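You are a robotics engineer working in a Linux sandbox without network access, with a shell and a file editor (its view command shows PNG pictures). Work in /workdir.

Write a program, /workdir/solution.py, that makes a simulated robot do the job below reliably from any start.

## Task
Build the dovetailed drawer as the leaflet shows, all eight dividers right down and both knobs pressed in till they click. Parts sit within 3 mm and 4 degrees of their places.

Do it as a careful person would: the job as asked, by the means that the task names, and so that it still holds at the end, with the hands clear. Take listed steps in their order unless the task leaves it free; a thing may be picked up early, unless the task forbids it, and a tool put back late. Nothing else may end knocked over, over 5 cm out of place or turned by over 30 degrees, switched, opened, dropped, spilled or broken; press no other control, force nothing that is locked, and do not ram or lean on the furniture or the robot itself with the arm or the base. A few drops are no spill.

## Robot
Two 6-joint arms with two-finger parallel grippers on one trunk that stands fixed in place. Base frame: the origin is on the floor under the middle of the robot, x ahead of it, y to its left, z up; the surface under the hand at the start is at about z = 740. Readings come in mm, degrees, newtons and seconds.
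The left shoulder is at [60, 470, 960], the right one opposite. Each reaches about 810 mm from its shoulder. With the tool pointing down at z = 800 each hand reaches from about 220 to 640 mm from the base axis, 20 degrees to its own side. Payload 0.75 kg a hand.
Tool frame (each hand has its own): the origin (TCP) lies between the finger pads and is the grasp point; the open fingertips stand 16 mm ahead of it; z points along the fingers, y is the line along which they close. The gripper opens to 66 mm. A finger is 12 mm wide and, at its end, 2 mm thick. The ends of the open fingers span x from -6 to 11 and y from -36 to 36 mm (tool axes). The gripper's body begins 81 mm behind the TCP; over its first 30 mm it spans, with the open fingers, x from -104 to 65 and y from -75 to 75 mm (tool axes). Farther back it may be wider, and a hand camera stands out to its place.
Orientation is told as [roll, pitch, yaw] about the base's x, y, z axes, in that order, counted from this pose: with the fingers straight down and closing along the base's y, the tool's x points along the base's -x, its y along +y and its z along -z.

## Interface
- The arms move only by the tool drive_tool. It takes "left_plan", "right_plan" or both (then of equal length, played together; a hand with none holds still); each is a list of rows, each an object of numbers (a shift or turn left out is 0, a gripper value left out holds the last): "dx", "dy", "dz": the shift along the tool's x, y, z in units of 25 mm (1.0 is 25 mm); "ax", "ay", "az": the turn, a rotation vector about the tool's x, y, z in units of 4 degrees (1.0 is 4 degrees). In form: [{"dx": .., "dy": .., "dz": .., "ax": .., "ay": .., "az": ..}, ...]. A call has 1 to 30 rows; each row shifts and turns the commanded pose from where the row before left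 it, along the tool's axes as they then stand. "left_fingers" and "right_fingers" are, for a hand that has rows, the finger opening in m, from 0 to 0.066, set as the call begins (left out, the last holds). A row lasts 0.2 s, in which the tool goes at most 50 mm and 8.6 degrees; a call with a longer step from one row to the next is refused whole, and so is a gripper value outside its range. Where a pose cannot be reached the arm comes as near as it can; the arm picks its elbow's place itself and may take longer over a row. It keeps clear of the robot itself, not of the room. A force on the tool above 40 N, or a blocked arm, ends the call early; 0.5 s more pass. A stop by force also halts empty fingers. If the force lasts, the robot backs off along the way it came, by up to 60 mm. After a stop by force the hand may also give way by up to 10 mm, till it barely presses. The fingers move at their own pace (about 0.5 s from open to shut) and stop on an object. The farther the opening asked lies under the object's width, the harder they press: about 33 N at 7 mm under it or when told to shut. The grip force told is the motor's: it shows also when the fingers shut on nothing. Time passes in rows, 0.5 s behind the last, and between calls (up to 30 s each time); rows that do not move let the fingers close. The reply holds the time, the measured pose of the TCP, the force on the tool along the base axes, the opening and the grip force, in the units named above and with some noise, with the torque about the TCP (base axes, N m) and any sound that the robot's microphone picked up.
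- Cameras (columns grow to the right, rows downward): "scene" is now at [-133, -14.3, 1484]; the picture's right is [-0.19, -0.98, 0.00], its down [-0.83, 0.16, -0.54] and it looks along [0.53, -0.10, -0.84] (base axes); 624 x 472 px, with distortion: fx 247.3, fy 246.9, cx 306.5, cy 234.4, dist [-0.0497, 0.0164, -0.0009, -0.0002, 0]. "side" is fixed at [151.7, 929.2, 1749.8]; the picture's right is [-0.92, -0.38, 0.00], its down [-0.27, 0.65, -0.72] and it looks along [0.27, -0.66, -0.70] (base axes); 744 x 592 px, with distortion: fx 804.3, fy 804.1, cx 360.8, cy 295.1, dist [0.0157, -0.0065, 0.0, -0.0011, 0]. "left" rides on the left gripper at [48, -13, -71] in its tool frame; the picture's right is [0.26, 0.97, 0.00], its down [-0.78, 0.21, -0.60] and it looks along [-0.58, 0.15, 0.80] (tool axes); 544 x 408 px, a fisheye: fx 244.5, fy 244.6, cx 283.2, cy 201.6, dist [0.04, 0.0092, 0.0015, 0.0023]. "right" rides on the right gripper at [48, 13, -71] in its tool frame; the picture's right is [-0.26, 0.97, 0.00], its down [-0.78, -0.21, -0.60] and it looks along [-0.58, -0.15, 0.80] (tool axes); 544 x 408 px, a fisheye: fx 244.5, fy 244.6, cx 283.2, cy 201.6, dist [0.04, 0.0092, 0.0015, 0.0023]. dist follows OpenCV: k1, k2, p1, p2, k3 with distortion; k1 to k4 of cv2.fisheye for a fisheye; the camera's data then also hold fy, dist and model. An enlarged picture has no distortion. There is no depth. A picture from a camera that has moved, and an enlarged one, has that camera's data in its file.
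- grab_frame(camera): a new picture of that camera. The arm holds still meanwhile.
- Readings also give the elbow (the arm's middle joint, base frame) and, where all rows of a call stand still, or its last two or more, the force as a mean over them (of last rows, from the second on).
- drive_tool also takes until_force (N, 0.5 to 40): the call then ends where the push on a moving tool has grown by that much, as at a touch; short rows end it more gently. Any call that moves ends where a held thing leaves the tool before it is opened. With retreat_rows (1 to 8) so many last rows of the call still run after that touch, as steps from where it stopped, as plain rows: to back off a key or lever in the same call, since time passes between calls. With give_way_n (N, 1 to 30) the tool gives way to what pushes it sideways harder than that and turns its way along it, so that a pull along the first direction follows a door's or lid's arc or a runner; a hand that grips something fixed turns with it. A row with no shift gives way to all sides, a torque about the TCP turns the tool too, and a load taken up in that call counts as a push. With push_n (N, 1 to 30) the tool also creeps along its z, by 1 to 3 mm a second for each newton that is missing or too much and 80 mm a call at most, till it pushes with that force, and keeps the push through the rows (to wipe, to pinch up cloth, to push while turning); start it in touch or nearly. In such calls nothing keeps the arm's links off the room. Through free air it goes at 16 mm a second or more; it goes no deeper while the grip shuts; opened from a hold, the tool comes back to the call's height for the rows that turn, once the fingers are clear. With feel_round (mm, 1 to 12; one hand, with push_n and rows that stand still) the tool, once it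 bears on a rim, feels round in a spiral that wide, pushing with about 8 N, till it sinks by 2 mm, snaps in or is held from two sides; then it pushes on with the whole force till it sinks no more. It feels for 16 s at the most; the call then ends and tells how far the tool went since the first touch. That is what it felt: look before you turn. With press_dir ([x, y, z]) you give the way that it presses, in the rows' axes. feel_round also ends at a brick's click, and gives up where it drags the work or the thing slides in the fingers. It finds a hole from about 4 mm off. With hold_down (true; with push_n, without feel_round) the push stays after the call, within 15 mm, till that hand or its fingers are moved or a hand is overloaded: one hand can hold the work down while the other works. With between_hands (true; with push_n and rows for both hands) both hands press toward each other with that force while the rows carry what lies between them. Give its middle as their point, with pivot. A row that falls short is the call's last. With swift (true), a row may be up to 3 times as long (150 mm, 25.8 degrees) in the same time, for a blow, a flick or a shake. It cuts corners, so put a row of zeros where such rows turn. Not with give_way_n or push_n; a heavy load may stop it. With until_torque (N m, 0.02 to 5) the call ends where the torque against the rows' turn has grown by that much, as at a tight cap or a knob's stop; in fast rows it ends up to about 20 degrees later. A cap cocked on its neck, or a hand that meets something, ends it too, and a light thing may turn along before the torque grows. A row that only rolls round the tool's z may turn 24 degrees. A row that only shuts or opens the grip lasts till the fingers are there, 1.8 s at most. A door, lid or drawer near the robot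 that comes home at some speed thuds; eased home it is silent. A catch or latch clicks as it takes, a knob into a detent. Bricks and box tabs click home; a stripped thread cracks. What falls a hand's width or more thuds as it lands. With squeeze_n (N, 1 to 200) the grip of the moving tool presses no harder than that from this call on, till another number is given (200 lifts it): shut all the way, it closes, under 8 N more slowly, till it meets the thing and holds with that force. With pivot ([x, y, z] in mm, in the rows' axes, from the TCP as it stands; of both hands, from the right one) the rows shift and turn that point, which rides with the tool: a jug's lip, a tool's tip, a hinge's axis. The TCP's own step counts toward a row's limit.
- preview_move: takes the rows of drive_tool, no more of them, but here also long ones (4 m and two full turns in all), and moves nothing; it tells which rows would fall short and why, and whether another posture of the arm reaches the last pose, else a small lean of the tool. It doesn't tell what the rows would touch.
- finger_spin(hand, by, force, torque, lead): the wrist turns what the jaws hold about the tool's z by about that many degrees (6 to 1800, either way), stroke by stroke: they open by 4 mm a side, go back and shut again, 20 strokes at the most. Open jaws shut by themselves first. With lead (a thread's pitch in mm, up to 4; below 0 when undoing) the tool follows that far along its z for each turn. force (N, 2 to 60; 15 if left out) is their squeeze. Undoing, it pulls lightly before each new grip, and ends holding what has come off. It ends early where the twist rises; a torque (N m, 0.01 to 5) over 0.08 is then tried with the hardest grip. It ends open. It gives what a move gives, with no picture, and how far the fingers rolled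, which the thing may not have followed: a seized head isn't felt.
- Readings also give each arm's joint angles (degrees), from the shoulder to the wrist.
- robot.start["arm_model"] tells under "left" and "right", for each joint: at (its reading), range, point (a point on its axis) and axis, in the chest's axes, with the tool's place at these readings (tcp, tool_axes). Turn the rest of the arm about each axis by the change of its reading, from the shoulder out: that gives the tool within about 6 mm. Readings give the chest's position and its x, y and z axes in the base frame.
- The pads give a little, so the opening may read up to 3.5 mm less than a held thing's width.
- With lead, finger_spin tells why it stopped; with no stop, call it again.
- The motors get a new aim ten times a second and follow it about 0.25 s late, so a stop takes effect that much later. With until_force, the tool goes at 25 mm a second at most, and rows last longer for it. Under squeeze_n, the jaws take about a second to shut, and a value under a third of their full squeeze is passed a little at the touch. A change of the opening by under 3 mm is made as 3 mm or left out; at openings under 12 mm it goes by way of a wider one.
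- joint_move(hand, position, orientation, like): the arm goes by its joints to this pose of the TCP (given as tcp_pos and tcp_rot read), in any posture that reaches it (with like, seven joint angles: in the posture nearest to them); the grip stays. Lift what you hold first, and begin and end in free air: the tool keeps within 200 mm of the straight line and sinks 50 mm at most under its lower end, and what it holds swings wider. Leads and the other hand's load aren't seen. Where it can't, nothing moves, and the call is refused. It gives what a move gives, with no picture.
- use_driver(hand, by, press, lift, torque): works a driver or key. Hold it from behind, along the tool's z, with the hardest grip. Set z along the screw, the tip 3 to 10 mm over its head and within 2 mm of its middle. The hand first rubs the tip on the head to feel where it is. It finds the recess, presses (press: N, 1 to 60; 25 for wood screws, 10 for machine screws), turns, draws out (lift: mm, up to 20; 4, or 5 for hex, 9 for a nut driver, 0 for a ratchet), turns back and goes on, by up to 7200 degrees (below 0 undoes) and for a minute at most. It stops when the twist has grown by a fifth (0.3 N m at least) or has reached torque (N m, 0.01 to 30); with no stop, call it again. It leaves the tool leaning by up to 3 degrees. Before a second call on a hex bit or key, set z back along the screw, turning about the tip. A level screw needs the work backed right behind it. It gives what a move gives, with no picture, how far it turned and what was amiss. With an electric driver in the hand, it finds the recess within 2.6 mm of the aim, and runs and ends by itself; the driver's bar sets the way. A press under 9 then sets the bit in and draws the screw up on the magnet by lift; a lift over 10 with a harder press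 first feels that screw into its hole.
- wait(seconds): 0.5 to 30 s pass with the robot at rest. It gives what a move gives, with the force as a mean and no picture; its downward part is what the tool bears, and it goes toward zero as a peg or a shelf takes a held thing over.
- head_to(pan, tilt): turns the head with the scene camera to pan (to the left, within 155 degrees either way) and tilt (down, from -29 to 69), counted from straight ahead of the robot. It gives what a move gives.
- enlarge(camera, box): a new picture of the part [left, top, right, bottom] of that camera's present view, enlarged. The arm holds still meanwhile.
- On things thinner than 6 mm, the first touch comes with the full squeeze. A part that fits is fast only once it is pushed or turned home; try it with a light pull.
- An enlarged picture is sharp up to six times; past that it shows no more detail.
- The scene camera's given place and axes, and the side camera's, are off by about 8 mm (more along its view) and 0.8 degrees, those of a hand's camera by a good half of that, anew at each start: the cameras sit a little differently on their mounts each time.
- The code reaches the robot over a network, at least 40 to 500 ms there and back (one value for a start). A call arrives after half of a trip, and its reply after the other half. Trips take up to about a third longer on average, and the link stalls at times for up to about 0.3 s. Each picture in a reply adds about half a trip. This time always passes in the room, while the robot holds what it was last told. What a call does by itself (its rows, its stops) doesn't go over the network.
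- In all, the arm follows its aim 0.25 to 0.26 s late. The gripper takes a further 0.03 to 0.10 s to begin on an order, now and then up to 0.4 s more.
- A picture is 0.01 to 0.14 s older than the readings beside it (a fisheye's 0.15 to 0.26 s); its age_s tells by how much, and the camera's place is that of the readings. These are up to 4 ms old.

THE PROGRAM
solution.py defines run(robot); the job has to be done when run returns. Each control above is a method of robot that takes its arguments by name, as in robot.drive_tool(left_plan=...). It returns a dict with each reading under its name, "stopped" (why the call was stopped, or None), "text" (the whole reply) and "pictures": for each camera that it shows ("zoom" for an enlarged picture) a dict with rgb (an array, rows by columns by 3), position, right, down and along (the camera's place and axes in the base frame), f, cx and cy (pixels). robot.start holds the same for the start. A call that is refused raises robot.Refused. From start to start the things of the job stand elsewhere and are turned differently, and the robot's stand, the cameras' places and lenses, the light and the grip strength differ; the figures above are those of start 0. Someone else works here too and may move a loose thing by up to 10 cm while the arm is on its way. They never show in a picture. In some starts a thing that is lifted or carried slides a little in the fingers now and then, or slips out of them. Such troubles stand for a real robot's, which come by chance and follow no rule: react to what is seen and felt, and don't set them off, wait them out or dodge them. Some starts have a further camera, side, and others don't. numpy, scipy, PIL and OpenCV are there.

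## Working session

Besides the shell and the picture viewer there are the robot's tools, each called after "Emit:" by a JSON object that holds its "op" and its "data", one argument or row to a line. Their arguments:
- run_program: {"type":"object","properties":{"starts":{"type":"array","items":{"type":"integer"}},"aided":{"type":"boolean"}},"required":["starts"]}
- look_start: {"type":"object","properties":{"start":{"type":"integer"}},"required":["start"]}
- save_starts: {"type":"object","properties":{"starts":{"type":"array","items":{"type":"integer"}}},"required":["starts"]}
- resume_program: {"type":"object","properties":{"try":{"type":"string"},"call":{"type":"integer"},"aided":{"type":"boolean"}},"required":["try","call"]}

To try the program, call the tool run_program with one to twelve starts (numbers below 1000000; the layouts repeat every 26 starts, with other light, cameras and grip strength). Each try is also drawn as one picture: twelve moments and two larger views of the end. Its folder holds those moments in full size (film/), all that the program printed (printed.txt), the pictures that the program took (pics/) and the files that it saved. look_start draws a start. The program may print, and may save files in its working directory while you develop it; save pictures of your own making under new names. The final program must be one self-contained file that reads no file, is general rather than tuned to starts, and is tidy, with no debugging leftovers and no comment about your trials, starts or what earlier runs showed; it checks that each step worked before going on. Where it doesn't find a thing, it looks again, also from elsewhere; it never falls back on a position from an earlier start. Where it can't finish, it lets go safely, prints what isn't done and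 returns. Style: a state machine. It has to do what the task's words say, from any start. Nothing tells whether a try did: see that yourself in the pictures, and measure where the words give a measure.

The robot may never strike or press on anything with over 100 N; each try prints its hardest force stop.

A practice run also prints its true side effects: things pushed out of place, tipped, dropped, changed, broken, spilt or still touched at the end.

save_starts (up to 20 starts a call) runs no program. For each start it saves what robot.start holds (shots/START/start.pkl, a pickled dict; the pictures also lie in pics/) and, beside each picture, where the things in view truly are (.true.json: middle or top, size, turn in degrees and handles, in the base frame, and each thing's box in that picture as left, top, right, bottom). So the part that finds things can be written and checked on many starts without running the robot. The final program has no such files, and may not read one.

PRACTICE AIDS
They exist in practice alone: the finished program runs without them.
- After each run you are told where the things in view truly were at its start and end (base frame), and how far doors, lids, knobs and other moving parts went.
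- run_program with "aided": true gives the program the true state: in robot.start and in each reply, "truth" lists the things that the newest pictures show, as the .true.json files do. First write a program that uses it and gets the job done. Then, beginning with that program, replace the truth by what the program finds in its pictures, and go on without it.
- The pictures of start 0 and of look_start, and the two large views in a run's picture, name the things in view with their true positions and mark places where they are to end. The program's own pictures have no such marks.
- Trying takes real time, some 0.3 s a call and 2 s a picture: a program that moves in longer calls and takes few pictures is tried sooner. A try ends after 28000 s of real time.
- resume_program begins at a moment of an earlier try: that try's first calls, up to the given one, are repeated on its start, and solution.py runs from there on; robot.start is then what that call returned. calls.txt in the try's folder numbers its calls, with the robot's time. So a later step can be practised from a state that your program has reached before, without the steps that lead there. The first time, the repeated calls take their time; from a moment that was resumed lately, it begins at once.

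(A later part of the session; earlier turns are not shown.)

View /workdir/pics/m.png

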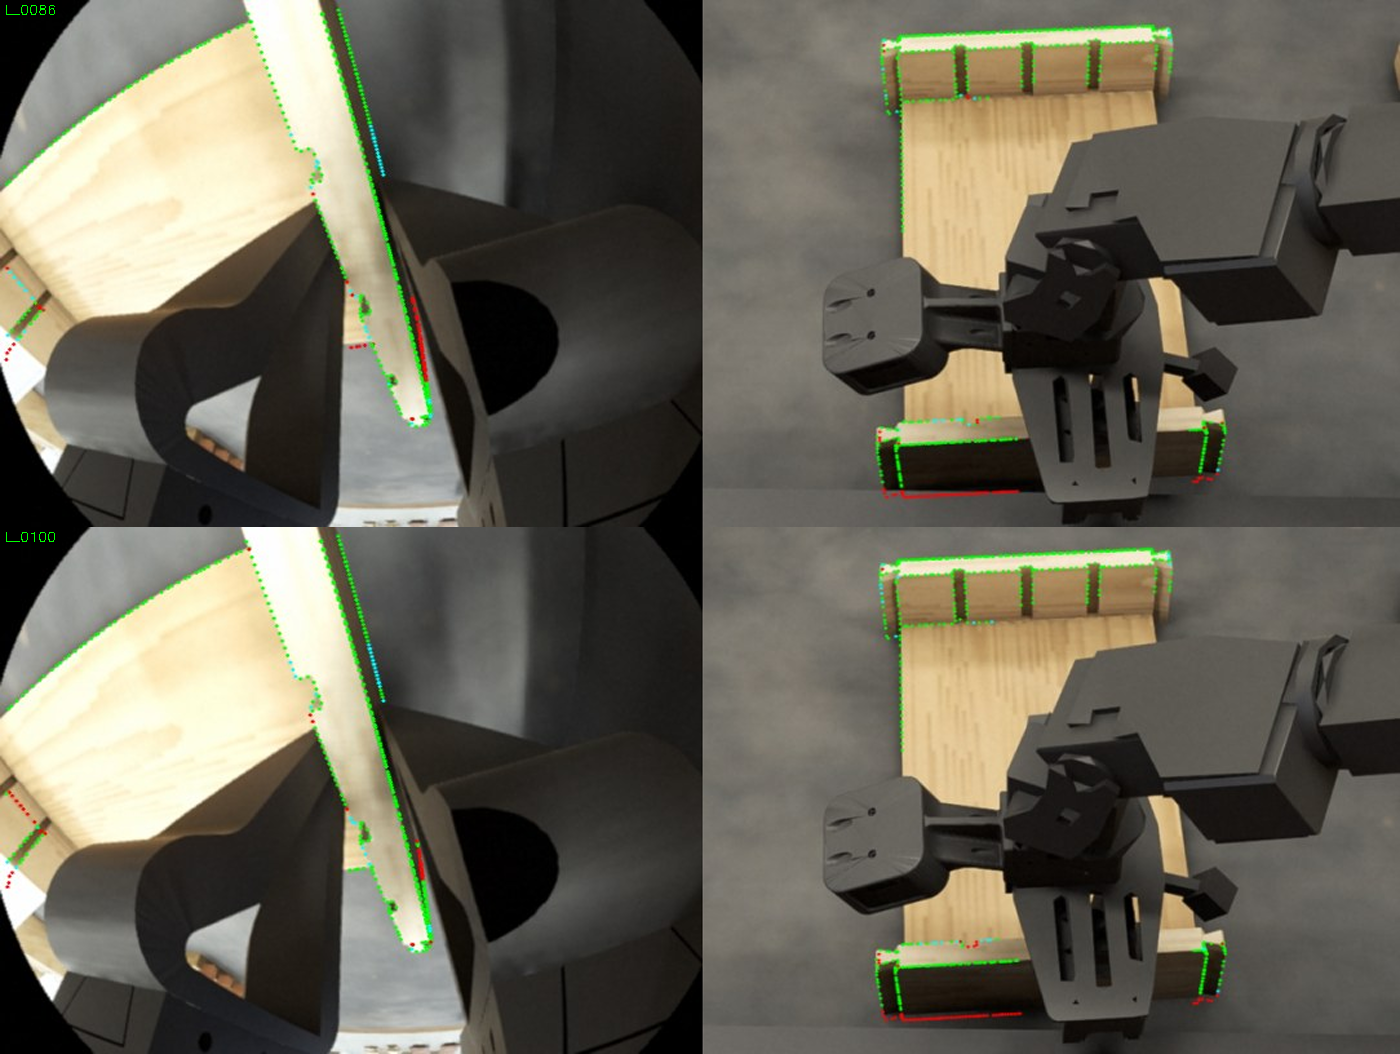

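```bash
cd /workdir; wc -l dev/*.py; cat dev/mk.sh dev/rs.sh dev/pr.sh; cat /tmp/x.py
```

```text
   87 dev/a_head.py
  196 dev/b_shapes.py
  320 dev/c_vision.py
  312 dev/d_arm.py
  147 dev/e_find.py
  183 dev/f_bench.py
   88 dev/g_drag.py
   62 dev/h_grasp.py
  321 dev/i_build.py
    9 dev/mont.py
   76 dev/off.py
   90 dev/z_dev.py
   33 dev/z_exp.py
 1924 total
#!/bin/bash
# mk.sh [extra files] : builds solution.py
cd /workdir/dev; cat [a-y]_*.py "$@" > ../solution.py; python -m py_compile ../solution.py && wc -l ../solution.py
#!/bin/bash
# rs.sh checkpoint.pkl [extra python file] : builds a solution.py that resumes from the checkpoint
cd /workdir; python - "$1" > /tmp/resume.py <<'P'
import sys,base64,zlib,os
f=sys.argv[1]; n=int(os.path.basename(f).split('_')[1])
print("import base64,zlib\nRESUME=(zlib.decompress(base64.b64decode(%r)),%d)"%(base64.b64encode(zlib.compress(open(f,'rb').read())),n))
P
dev/mk.sh z_dev.py /tmp/resume.py $2
#!/bin/bash
# pr.sh [from to] : print the newest run's log
d=$(ls -d /workdir/runs/* | tail -1); echo $d; sed -n "${1:-1},${2:-200}p" $d/log.txt | cut -c1-200
STOP=lambda b,s: b.rig.robot.n>900
```

```bash
cd /workdir/dev; cat a_head.py b_shapes.py c_vision.py
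```

```text
"""Builds the dovetailed drawer of the leaflet with two arms.

Every part is a known solid. Its place is found by fitting the solid's edges to the pictures of the
head camera and the hand cameras; a held part is brought over its seat by looking at both together.
Lengths are in mm and angles in radians, unless a name says otherwise. Poses are 4 x 4 matrices.
"""
import cv2
import numpy as np
from scipy.spatial import ConvexHull
from scipy.spatial.transform import Rotation

DEG = np.pi / 180
EX, EY, EZ = np.eye(3)
TABLE = 740.0


# ---------------------------------------------------------------- poses

def turn(vector):
    """Rotation matrix of a rotation vector."""
    return cv2.Rodrigues(np.asarray(vector, float))[0]


def turn_of(matrix):
    """Rotation vector of a rotation matrix (or of a pose)."""
    return Rotation.from_matrix(matrix[:3, :3]).as_rotvec()


def pose(place=(0, 0, 0), axes=np.eye(3)):
    out = np.eye(4)
    out[:3, :3], out[:3, 3] = axes, place
    return out


def flat(x, y, z, yaw=0.0):
    return pose((x, y, z), turn(EZ * yaw))


def lifted(T, height):
    return pose(EZ * height) @ T


def about(point, vector):
    """The motion that turns by a rotation vector about a point."""
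    axes = turn(vector)
    return pose(point - axes @ point, axes)


def inverse(T):
    return np.linalg.inv(T)


def carry(T, points):
    return np.asarray(points, float) @ T[:3, :3].T + T[:3, 3]


def yaw_of(T):
    return np.arctan2(T[1, 0], T[0, 0])


def wrap(angle, period=2 * np.pi):
    return (angle + period / 2) % period - period / 2


def unit(v):
    return v / (np.linalg.norm(v, axis=-1, keepdims=True) + 1e-12)


def between(A, B, share):
    """The pose that lies this share of the way from A to B."""
    return pose(A[:3, 3] + share * (B[:3, 3] - A[:3, 3]),
                turn(share * turn_of(B[:3, :3] @ A[:3, :3].T)) @ A[:3, :3])


def apart(A, B):
    """Distance and angle between two poses."""
    return np.linalg.norm(A[:3, 3] - B[:3, 3]), np.linalg.norm(turn_of(A[:3, :3] @ B[:3, :3].T))


def nudged(T, step):
    """The pose moved by a shift and a turn in the base's axes."""
    return pose(T[:3, 3] + step[:3], turn(step[3:]) @ T[:3, :3])


def twist(A, B):
    """Shift and turn from one pose to another, in the base's axes."""
    return np.r_[B[:3, 3] - A[:3, 3], turn_of(B[:3, :3] @ A[:3, :3].T)]


# ---------------------------------------------------------------- solids

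class Solid:
    """A union of convex pieces, with points spread along its outer edges."""

    STEP = 1.5

    def __init__(self, pieces, rings=(), edges=True, top=None):
        self.corners = [np.array(p, float) for p in pieces]
        hulls = [ConvexHull(c) for c in self.corners]
        planes = [h.equations[np.unique(h.equations.round(4), axis=0, return_index=True)[1]] for h in hulls]
        self.planes = np.vstack(planes)
        self.first = np.cumsum([0] + [len(p) for p in planes[:-1]])
        cloud = np.vstack(self.corners)
        self.low, self.high = cloud.min(0), cloud.max(0)
        self.top = top or self.high[2]
        if edges:
            rows = [self.true_edges(np.concatenate([self.edge_points(h) for h in hulls]))]
            rows += [self.ring_points(*ring) for ring in rings]
            self.point, self.along, self.normal1, self.normal2, self.into1, self.into2 = \
                np.concatenate(rows).transpose(1, 0, 2)
            self.rank = (np.arange(len(self.point)) * 0.618034) % 1

    def edge_points(self, hull):
        rows = []
        for i, simplex in enumerate(hull.simplices):
            for k, j in enumerate(hull.neighbors[i]):
                n1, n2 = hull.equations[i, :3], hull.equations[j, :3]
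                if j < i or n1 @ n2 > 0.9999:
                    continue
                a, b = hull.points[np.delete(simplex, k)]
                count = max(1, round(np.linalg.norm(b - a) / self.STEP))
                into1, into2 = -unit(n2 - n1 * (n1 @ n2)), -unit(n1 - n2 * (n1 @ n2))
                rows += [(a + (b - a) * (s + 0.5) / count, unit(b - a), n1, n2, into1, into2) for s in range(count)]
        return np.array(rows)

    def true_edges(self, rows):
        """Drops the points where another piece covers an edge or carries one of its faces on."""
        point, _, n1, n2, into1, into2 = rows.transpose(1, 0, 2)
        probes = [point - 0.3 * into1 - 0.02 * n1, point - 0.3 * into2 - 0.02 * n2, point + 0.2 * unit(n1 + n2)]
        return rows[np.all([self.depth(p) > 0 for p in probes], axis=0)]

    @staticmethod
    def ring_points(centre, normal, radius):
        """The rim of a round hole in a face."""
        angle = np.arange(24)[:, None] * np.pi / 12
        out = np.cos(angle) * EZ + np.sin(angle) * np.cross(normal, EZ)
        face = np.tile(normal, (24, 1))
        return np.stack([centre + radius * out, np.cross(face, out), face, face, out, -out], axis=1)

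    def depth(self, points):
        """About the distance of points from the solid; below 0 inside."""
        height = points @ self.planes[:, :3].T + self.planes[:, 3]
        return np.maximum.reduceat(height, self.first, axis=1).min(1)

    def first_hit(self, eye, points, grow=0.0):
        """Where the rays from the eye through the points enter the solid (1 is at the point)."""
        out = np.full(len(points), np.inf)
        rays = points - eye
        with np.errstate(divide="ignore", invalid="ignore"):
            a, b = (self.low - grow - 0.1 - eye) / rays, (self.high + grow + 0.1 - eye) / rays
            near = np.maximum(np.minimum(a, b).max(1), 0) < np.maximum(a, b).min(1)
            if near.any():
                slope = rays[near] @ self.planes[:, :3].T + 1e-12
                cut = (grow - self.planes[:, 3] - self.planes[:, :3] @ eye) / slope
                enter = np.maximum.reduceat(np.where(slope < 0, cut, -np.inf), self.first, axis=1)
                leave = np.minimum.reduceat(np.where(slope > 0, cut, np.inf), self.first, axis=1)
                out[near] = np.where((enter < leave) & (enter > 0), enter, np.inf).min(1)
        return out


def box(xs, ys, zs):
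    return [(x, y, z) for x in xs for y in ys for z in zs]


def spans(start, end, centres, width):
    """What is left of start..end between cuts of this width."""
    marks = [start] + [c + s * width / 2 for c in centres for s in (-1, 1)] + [end]
    return list(zip(marks[::2], marks[1::2]))


def mirrored(pieces):
    return pieces + [[(-x, y, z) for x, y, z in piece] for piece in pieces]


# A board's frame lies in the middle of its underside, with x along it and y toward its grooves.
WALL, FLOOR, DIVIDER = 56.0, 11.0, 38.0
SIDE_AT, SHOULDER = 121.0, 75.0
LONG_AT, SHORT_AT = np.arange(-1, 2) * 39.0, np.arange(-2, 3) * 118 / 3
HOLE_AT, HOLE_HEIGHT, PEG = 59.0, 29.0, 11.0
SLOT_PITCH, SLOT_FLOOR = 35.0, 8.0
TIP = 16.0
THICKNESS = dict(side=12.0, back=16.0, face=18.0, long=6.0, short=6.0, knob=24.0)


def bottom_solid():
    across = (-SHOULDER, SHOULDER)
    tongues = box((-118.8, 118.8), across, (6, FLOOR)) + box((-120, 120), across, (7, FLOOR - 1))
    return Solid([box((-115, 115), across, (0, 6)), tongues])


def side_solid():
    def wall(start, end, ys, foot):
        return box((start, end), ys, (foot, WALL - 5)) + box(np.clip((start, end), -73.3, 73.3), ys, [WALL])

    pieces = [box((-SHOULDER, SHOULDER), (-6, 6), (0, 5.6)), wall(-SHOULDER, SHOULDER, (-6, 0.6), 0),
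              wall(-SHOULDER, SHOULDER, (-6, 3), 11.4)]
    pieces += [wall(start, end, (-6, 6), 11.4) for start, end in spans(-SHOULDER, SHOULDER, LONG_AT, 7)]
    tail = box([73.3], (-2.95, 2.95), (0, WALL - 5)) + box([84], (-5.6, 5.6), (0, WALL - 5))
    tail += box([73.3], (-1.75, 1.75), [WALL]) + box([82.4], (-3.95, 3.95), [WALL])
    return Solid(pieces + mirrored([tail]))


def board_solid(thickness, rings=()):
    """The back or the face."""
    t, z = thickness / 2, (0, WALL)
    floor = t - 9.4
    pieces = [box((-140, 140), (-t, floor), z), box((-100, 100), (-t, t - 3), z)]
    pieces += [box(x, (-t, t), z) for x in spans(-100, 100, SHORT_AT, 7)]
    cheeks = [box([SIDE_AT + s * 3.8], [t], z) + box([SIDE_AT + s * 6.2], [floor], z) + box([end], (floor, t), z)
              for s, end in ((-1, 100), (1, 140))]
    return Solid(pieces + mirrored(cheeks), rings)


def divider_solid(half, notches, notched_on_top):
    t, c = (-3, 3), 1.45
    pieces = [box((-half, half), t, (c, 18.5)) + box((c - half, half - c), t, [0])]
    pieces += [box((a, b), t, (18.5, DIVIDER - c)) + box((a + c, b - c), t, [DIVIDER])
               for a, b in spans(-half, half, notches, 6.9)]
    return Solid(pieces if notched_on_top else [[(x, y, DIVIDER - z) for x, y, z in p] for p in pieces])


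def slots(count):
    return (np.arange(count) - (count - 1) / 2) * SLOT_PITCH


def holder_solid(half, count):
    edge = slots(count)[-1] + 16
    ribs = [box((-half, half), y, (0, 18)) for y in spans(-edge, edge, slots(count), 7)]
    return Solid([box((-half, half), (-edge, edge), (0, SLOT_FLOOR))] + ribs)


def knob_solid():
    """Along x, the peg ahead; the origin is where the peg leaves the flange."""
    profile = [[(PEG, 3.4), (PEG - 1.6, 5), (0, 5)], [(0, 12), (-3, 12), (-7, 7)], [(-7, 7), (-11, 7)],
               [(-11, 7), (-16, 12), (-22, 12), (-26, 8)]]
    angles = np.arange(24) * np.pi / 12
    return Solid([[(x, r * np.cos(a), r * np.sin(a)) for x, r in part for a in angles] for part in profile])


def tray_solid():
    rails = [box((-24, 24), (y - 2, y + 2), (8, 13)) for y in (-43, -17, 17, 43)]
    return Solid([box((-28, 28), (-60, 60), (0, 8))] + rails, top=8)


def finger_corners(side):
    """In the tool's axes, with the pad at y = 0: the blade, and the knuckle behind it."""
    blade = box((-2.4, 7.5), (0, 1.7 * side), [TIP]) + box((-24.3, 19.6), (6 * side, 28.5 * side), [-45])
    return blade, box((-25, 28), (6 * side, 35 * side), (-81, -40))


def finger_solid(side):
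    """The blade alone, with the edges of its front part."""
    solid = Solid(finger_corners(side)[:1])
    solid.rank[solid.point[:, 2] < -35] = np.inf
    return solid


def shade(*pieces):
    """A solid that only hides things or stands in the way."""
    return Solid(pieces, edges=False)


BLADES = {side: finger_solid(side) for side in (-1, 1)}
FINGERS = {side: shade(*finger_corners(side)) for side in (-1, 1)}
PALM = shade(box((-35, 35), (-75, 75), (-111, -81)), box((-104, -35), (-30, 30), (-135, -81)),
             box((-40, 65), (-40, 40), (-215, -83)))
LINK = shade(box((-35, 35), (-40, 40), (-30, 330)))
DECK = shade(box((-300, 178), (-700, 700), (700, 832)))
SOLIDS = dict(
    bottom=bottom_solid(), side=side_solid(), back=board_solid(THICKNESS["back"]),
    face=board_solid(THICKNESS["face"], [(np.array([x, -9, HOLE_HEIGHT]), -EY, 5.0) for x in (-HOLE_AT, HOLE_AT)]),
    long=divider_solid(117.6, SHORT_AT, True), short=divider_solid(77.7, LONG_AT, False), knob=knob_solid(),
    long_holder=holder_solid(100, 3), short_holder=holder_solid(65, 5), tray=tray_solid())


class Body:
    """A solid at a place."""

    def __init__(self, kind, T, solid=None):
        self.kind, self.T, self.solid = kind, T, solid or SOLIDS[kind]

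    def corners(self, margin=0.0):
        return carry(self.T, box(*np.c_[self.solid.low - margin, self.solid.high + margin]))


# ---------------------------------------------------------------- pictures

class Frame:
    """A pose that a fit may move, such as a camera's; pictures taken from one place share it."""

    def __init__(self, T):
        self.T = T


def camera_pose(picture):
    axes = np.array([picture["right"], picture["down"], picture["along"]]).T
    return pose(picture["position"], Rotation.from_matrix(axes).as_matrix())


class View:
    """One picture with its lens. Screens are bodies that may hide things, but are not looked for."""

    def __init__(self, picture, camera, screens=()):
        self.camera, self.screens = camera, list(screens)
        self.rgb = cv2.GaussianBlur(picture["rgb"].astype(np.float32), (0, 0), 0.6)
        self.height, self.width = self.rgb.shape[:2]
        self.focal = np.array([picture["f"], picture.get("fy", picture["f"])])
        self.centre = np.array([picture["cx"], picture["cy"]]) + PIXEL_SHIFT
        self.model, self.dist = picture.get("model"), picture.get("dist")
        self.chamfer = None

    def pixels(self, points):
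        """Columns and rows of base-frame points; far outside the picture for what the lens can't see."""
        x, y, z = carry(inverse(self.camera.T), points).T
        k = self.dist
        if self.model == "fisheye":
            radius = np.hypot(x, y) + 1e-9
            angle = np.arctan2(radius, z)
            seen = angle < 66 * DEG
            scale = angle * np.polyval([k[3], k[2], k[1], k[0], 1], angle ** 2) / radius
            x, y = x * scale, y * scale
        else:
            seen = np.hypot(x, y) < 2.5 * z
            x, y = x / np.where(seen, z, 1e3), y / np.where(seen, z, 1e3)
            if self.model == "radial":
                r2 = x * x + y * y
                gain = np.polyval([k[4], k[1], k[0], 1], r2)
                x, y = (x * gain + 2 * k[2] * x * y + k[3] * (r2 + 2 * x * x),
                        y * gain + k[2] * (r2 + 2 * y * y) + 2 * k[3] * x * y)
        return np.where(seen[:, None], np.c_[x, y] * self.focal + self.centre, -1e4)

    def slopes(self, points):
        """How the pixels move with the points: n x 2 x 3."""
        here = self.pixels(points)
        return np.stack([self.pixels(points + 0.01 * e) - here for e in np.eye(3)], axis=2).clip(-1, 1) * 100

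    def inside(self, uv, margin=0):
        return ((uv >= margin) & (uv < np.array([self.width, self.height]) - 1 - margin)).all(-1)

    def colours(self, uv):
        """The picture at pixels given as rows x columns x 2."""
        uv = uv.astype(np.float32)
        return cv2.remap(self.rgb, uv[..., 0], uv[..., 1], cv2.INTER_LINEAR, borderMode=cv2.BORDER_REPLICATE)

    def edge_distances(self):
        """Pixels to the nearest edge, by its sort (outline, lit crease) and by the way that it faces."""
        if self.chamfer is None:
            smooth = cv2.GaussianBlur(self.rgb, (0, 0), 0.7)
            maps = []
            for feature, least in ((woodness(smooth), 0.03), (np.log(smooth.sum(2) + 60), 0.025)):
                gx, gy = (cv2.Sobel(feature, cv2.CV_32F, i, 1 - i) * 125 for i in (1, 0))
                found = cv2.Canny(gx.astype(np.int16), gy.astype(np.int16), least * 700, least * 1000, L2gradient=True) > 0
                facing = np.arctan2(-gy[found], -gx[found])
                for k in range(FACINGS):
                    blank = np.ones(found.shape, np.uint8)
                    blank[found] = np.abs(wrap(facing - k * 2 * np.pi / FACINGS)) > 22 * DEG
                    distance = cv2.distanceTransform(blank, cv2.DIST_L2, 3)
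                    distance[[0, -1]] = distance[:, [0, -1]] = 255
                    maps.append(np.minimum(distance, 255).astype(np.uint8))
            self.chamfer = np.array(maps)
        return self.chamfer

    def hits(self, bodies, points, grow=0.0):
        eye = self.camera.T[:3, 3]
        out = np.full(len(points), np.inf)
        for body in bodies:
            back = inverse(body.T)
            out = np.minimum(out, body.solid.first_hit(carry(back, eye), carry(back, points), grow))
        return out


PIXEL_SHIFT = -0.5
FACINGS = 16


def woodness(rgb):
    """Higher on every wood, pale or dark, than on the grey table and the robot."""
    rgb = rgb + 15
    return np.log(rgb[..., 0] / rgb[..., 2]) + 0.3 * np.log(rgb.sum(-1))


class Edges:
    """The points of a body's edges that a view should show, and the edges that it shows near them."""

    OUTLINE, LIT, OTHER = range(3)

    def __init__(self, view, body, others, spacing):
        self.view, self.body = view, body
        solid, axes, eye = body.solid, body.T[:3, :3], view.camera.T[:3, 3]
        sight = unit(carry(inverse(body.T), eye) - solid.point)
        facing1, facing2 = (sight * solid.normal1).sum(1), (sight * solid.normal2).sum(1)
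        bend = (solid.normal1 * solid.normal2).sum(1)
        outline = np.minimum(facing1, facing2) < 0
        crease = ((bend < 0.85) | (bend > 0.9999)) & (body.kind != "finger")
        keep = (np.maximum(facing1, facing2) > 0) & (outline | crease)
        points = carry(body.T, solid.point)
        uv = view.pixels(points)
        step = view.pixels(points + solid.along @ axes.T * 0.01) - uv
        length = np.linalg.norm(step, axis=1) * 100 * solid.STEP
        index = np.flatnonzero(keep & view.inside(uv, 4) & (solid.rank * spacing < length) & (length < 100))
        bodies = [body] + [b for b in others if b is not body]
        reach = np.linalg.norm(points[index] - eye, axis=1)
        index = index[(view.hits(bodies, points[index], -0.1) > 1 - 0.5 / reach)
                      & (view.hits(view.screens, points[index]) > 1)]

        # The normal points away from the face that is seen (of an outline) or lit (of a crease).
        up1, up2 = solid.normal1[index] @ axes[2], solid.normal2[index] @ axes[2]
        outline = outline[index]
        first = np.where(outline, facing1[index] > facing2[index], up1 >= up2)
        into = np.where(first[:, None], solid.into1[index], solid.into2[index]) @ axes.T
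        points, slopes = points[index], view.slopes(points[index])
        normal = unit(step[index][:, ::-1] * (1, -1))
        normal *= -np.sign(np.einsum("ni,nij,nj->n", normal, slopes, into) + 1e-9)[:, None]
        across = np.einsum("ni,nij->nj", normal, slopes)
        beyond = points + across * 3 / ((across ** 2).sum(1, keepdims=True) + 1e-9)
        clear = np.isinf(view.hits(bodies, beyond))
        lit = ~outline & ((np.abs(up1 - up2) > 0.5) | (bend[index] > 0.9999))
        self.sort = np.where(outline & clear, self.OUTLINE, np.where(lit, self.LIT, self.OTHER))
        self.local, self.normal, self.origin = solid.point[index], normal, uv[index]
        self.scale = np.linalg.norm(across, axis=1)

    def __len__(self):
        return len(self.local)

    def points(self):
        return carry(self.body.T, self.local)

    def search(self, radius):
        """Finds the four clearest edges across each point, within so many pixels."""
        steps = np.arange(-radius - 2, radius + 3)
        line = self.origin[:, None] + steps[:, None] * self.normal[:, None]
        tangent = self.normal[:, None, ::-1] * (1, -1)
        rgb = sum(self.view.colours(line + k * tangent) for k in (-1.5, 0, 1.5)) / 3
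        change = rgb[:, :-2] - rgb[:, 2:]
        size = np.linalg.norm(change, axis=2)
        level = np.linalg.norm(rgb[:, 1:-1], axis=2) + 60
        light = rgb.sum(2)
        wood = -light if self.body.kind == "finger" else woodness(rgb)
        agree = np.select([self.sort[:, None] == self.OUTLINE, self.sort[:, None] == self.LIT],
                          [wood[:, :-4] > wood[:, 4:], light[:, :-4] > light[:, 4:]], True)
        before, here, after = size[:, :-2], size[:, 1:-1], size[:, 2:]
        contrast = here / level[:, 1:-1]
        strength = contrast ** 2 / (contrast ** 2 + 0.08 ** 2) * np.where(agree, 1, 0.1)
        strength *= (here >= before) & (here > after) & self.view.inside(line[:, 2:-2], 1)
        offset = steps[2:-2] + 0.5 * (before - after) / (before - 2 * here + after - 1e-6)
        best = np.argsort(-strength, axis=1)[:, :4]
        self.strength = np.take_along_axis(strength, best, 1)
        self.offset = np.where(self.strength > 0, np.take_along_axis(offset, best, 1), 1e3)

    def misses(self):
        """Pixels from each point to each of the edges found across it."""
        return self.offset - ((self.view.pixels(self.points()) - self.origin) * self.normal).sum(1)[:, None]

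    def support(self, tolerance=1.0):
        """From 0 to 1 for each point: how well the picture bears it out."""
        width = np.maximum(tolerance, 0.25 * self.scale)[:, None]
        return (self.strength * np.exp(-0.5 * (self.misses() / width) ** 2)).max(1)


def leeway(shift=0.0, turn_deg=0.0):
    """Freedoms along and about three axes, each column as long as its likely size."""
    sizes = np.r_[np.ones(3) * shift, np.ones(3) * turn_deg * DEG]
    return np.diag(sizes)[:, sizes > 0]


class Fit:
    """Moves bodies and cameras, within given freedoms, till the bodies' edges lie on the pictures' edges."""

    def __init__(self, views, bodies, others=()):
        self.views, self.bodies = list(views), list(bodies)
        self.everything = self.bodies + [b for b in others if b not in self.bodies]
        self.groups, self.home, self.edges, self.frames = [], {}, [], []
        self.value, self.covariance = np.zeros(0), np.zeros((0, 0))

    def free(self, members, frame, freedoms):
        """Lets the members move together in the frame's axes; gives the place of the new unknowns."""
        columns = slice(len(self.value), len(self.value) + freedoms.shape[1])
        self.groups.append((list(members), frame.copy(), freedoms, columns))
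        self.value = np.r_[self.value, np.zeros(freedoms.shape[1])]
        for member in members:
            self.home.setdefault(member, member.T)
        return columns

    def slide(self, members, shift, yaw_deg):
        """Lets the members move together on the table."""
        T = self.home.get(members[0], members[0].T)
        frame = flat(*T[:3, 3], yaw_of(T))
        return self.free(members, frame, leeway(np.r_[np.ones(2) * shift, 0], np.array([0, 0, yaw_deg])))

    def apply(self, value):
        """Groups that were named first carry those named later."""
        self.value, self.frames = value, []
        moved = {member: np.eye(4) for member in self.home}
        for members, frame, freedoms, columns in self.groups:
            twist = freedoms @ value[columns]
            motion = frame @ pose(twist[:3], turn(twist[3:])) @ inverse(frame)
            self.frames.append(moved[members[0]] @ frame @ pose(twist[:3]))
            for member in members:
                moved[member] = moved[member] @ motion
        for member, motion in moved.items():
            member.T = motion @ self.home[member]

    def undo(self):
        self.apply(np.zeros(len(self.value)))

    def motion(self, points, body, camera=None):
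        """How points of the body move against the camera with each freedom: n x 3 x freedoms."""
        out = np.zeros((len(points), 3, len(self.value)))
        for (members, _, freedoms, columns), frame in zip(self.groups, self.frames):
            sign = (body in members) - (camera in members)
            if sign:
                shifts, spins = frame[:3, :3] @ freedoms[:3], frame[:3, :3] @ freedoms[3:]
                swing = np.cross(spins.T, (points - frame[:3, 3])[:, None]).transpose(0, 2, 1)
                out[:, :, columns] = sign * (shifts + swing)
        return out

    def gather(self, spacing):
        self.apply(self.value)
        found = [Edges(view, body, self.everything, spacing) for view in self.views for body in self.bodies]
        self.edges = [e for e in found if len(e)]
        return bool(self.edges)

    def pixel_motion(self, edges):
        points = edges.points()
        return edges.view.slopes(points) @ self.motion(points, edges.body, edges.view.camera)

    def seek(self, count=3000, tolerances=(10, 6, 4, 2.5), first=None):
        """A coarse search over the whole of the freedoms (or of the first ones), by a swarm of guesses."""
        if not self.gather(9):
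            return self
        tables, stiffness = [], 0
        stride = 1 + sum(len(e) for e in self.edges) // 700
        for edges in self.edges:
            use = np.flatnonzero(edges.sort != Edges.OTHER)[::stride]
            layer = np.round(np.arctan2(edges.normal[use, 1], edges.normal[use, 0]) / (2 * np.pi) * FACINGS)
            J = self.pixel_motion(edges)[use, :, :first].astype(np.float32)
            if edges.body.kind == "finger":
                layer = (layer + FACINGS / 2) % FACINGS + FACINGS
            else:
                layer = layer % FACINGS + FACINGS * edges.sort[use]
            tables.append((edges.view, layer.astype(int), edges.origin[use], J))
            across = np.einsum("ni,nij->nj", edges.normal[use], J)
            stiffness = stiffness + across.T @ across
        total = max(1, sum(len(table[1]) for table in tables))
        dice, start = np.random.default_rng(0), self.value[:first]
        swarm = dice.normal(size=(count, len(start))) * dice.uniform(0.3, 1.5, (count, 1))
        swarm[0] = start
        for tolerance in tolerances:
            score = -0.003 * (swarm ** 2).sum(1) * total
            step = (swarm - start).astype(np.float32).T
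            for view, layer, origin, J in tables:
                u = (origin[:, :1] + 0.5 + J[:, 0] @ step).clip(0, view.width - 1).astype(int)
                v = (origin[:, 1:] + 0.5 + J[:, 1] @ step).clip(0, view.height - 1).astype(int)
                worth = np.maximum(0, 1 - np.arange(256, dtype=np.float32) / tolerance)
                score += worth[view.edge_distances()[layer[:, None], v, u]].sum(0)
            best = swarm[np.argsort(-score)[:40]]
            spread = np.linalg.inv(2 * np.eye(len(start)) + stiffness / total / (0.4 * tolerance) ** 2)
            noise = dice.normal(size=(count // 3, len(start))) @ np.linalg.cholesky(spread).T
            swarm = np.vstack([best, best[np.arange(len(noise)) % len(best)] + noise * dice.uniform(0.2, 1, (len(noise), 1))])
        self.apply(np.r_[swarm[0], self.value[len(start):]])
        return self

    def refine(self, widths=(6, 3, 1.5, 0.8)):
        """Pulls each point to the edges near it, with a reach (in pixels) that narrows step by step."""
        self.covariance = np.eye(len(self.value))
        for stage, width in enumerate(widths):
            if stage in (0, len(widths) - 2):
                if not self.gather(5):
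                    return self
                for edges in self.edges:
                    edges.search(int(2.5 * width + 3))
            rows = [np.einsum("ni,nij->nj", e.normal, self.pixel_motion(e)) for e in self.edges]
            for _ in range(5):
                normal, pull = np.eye(len(self.value)), -self.value
                for edges, J in zip(self.edges, rows):
                    reach = np.maximum(width, 0.2 * edges.scale)
                    miss = edges.misses()
                    odds = edges.strength * np.exp(-0.5 * (miss / reach[:, None]) ** 2)
                    odds /= odds.sum(1, keepdims=True) + 0.15
                    trust = np.where(edges.sort == Edges.OTHER, 0.15, 0.3) / reach ** 2
                    normal += (J.T * (trust * odds.sum(1))) @ J
                    pull += J.T @ (trust * (odds * miss).sum(1))
                self.apply(self.value + np.linalg.solve(normal, pull))
            self.covariance = np.linalg.inv(normal)
        return self

    def solve(self, first=None, bias=0.0):
        """Refines both from the start and from a search, and keeps the better; the bias favours the first."""
        results = []
        for search in (False, True):
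            self.undo()
            fit = self.seek(first=first).refine() if search else self.refine((3, 2, 1.2, 0.8))
            results.append((fit.support()[0] - 0.001 * self.value @ self.value - bias * search,
                            self.value, self.edges, self.covariance))
        _, value, self.edges, self.covariance = max(results, key=lambda result: result[0])
        self.apply(value)
        return self

    def support(self, bodies=None, view=None):
        """The share of the expected edge points that the pictures bear out, and their number."""
        parts = [e.support() for e in self.edges if (bodies is None or e.body in bodies) and view in (None, e.view)]
        scores = np.concatenate(parts) if parts else np.zeros(0)
        return scores.sum() / max(len(scores), 1), len(scores)
```

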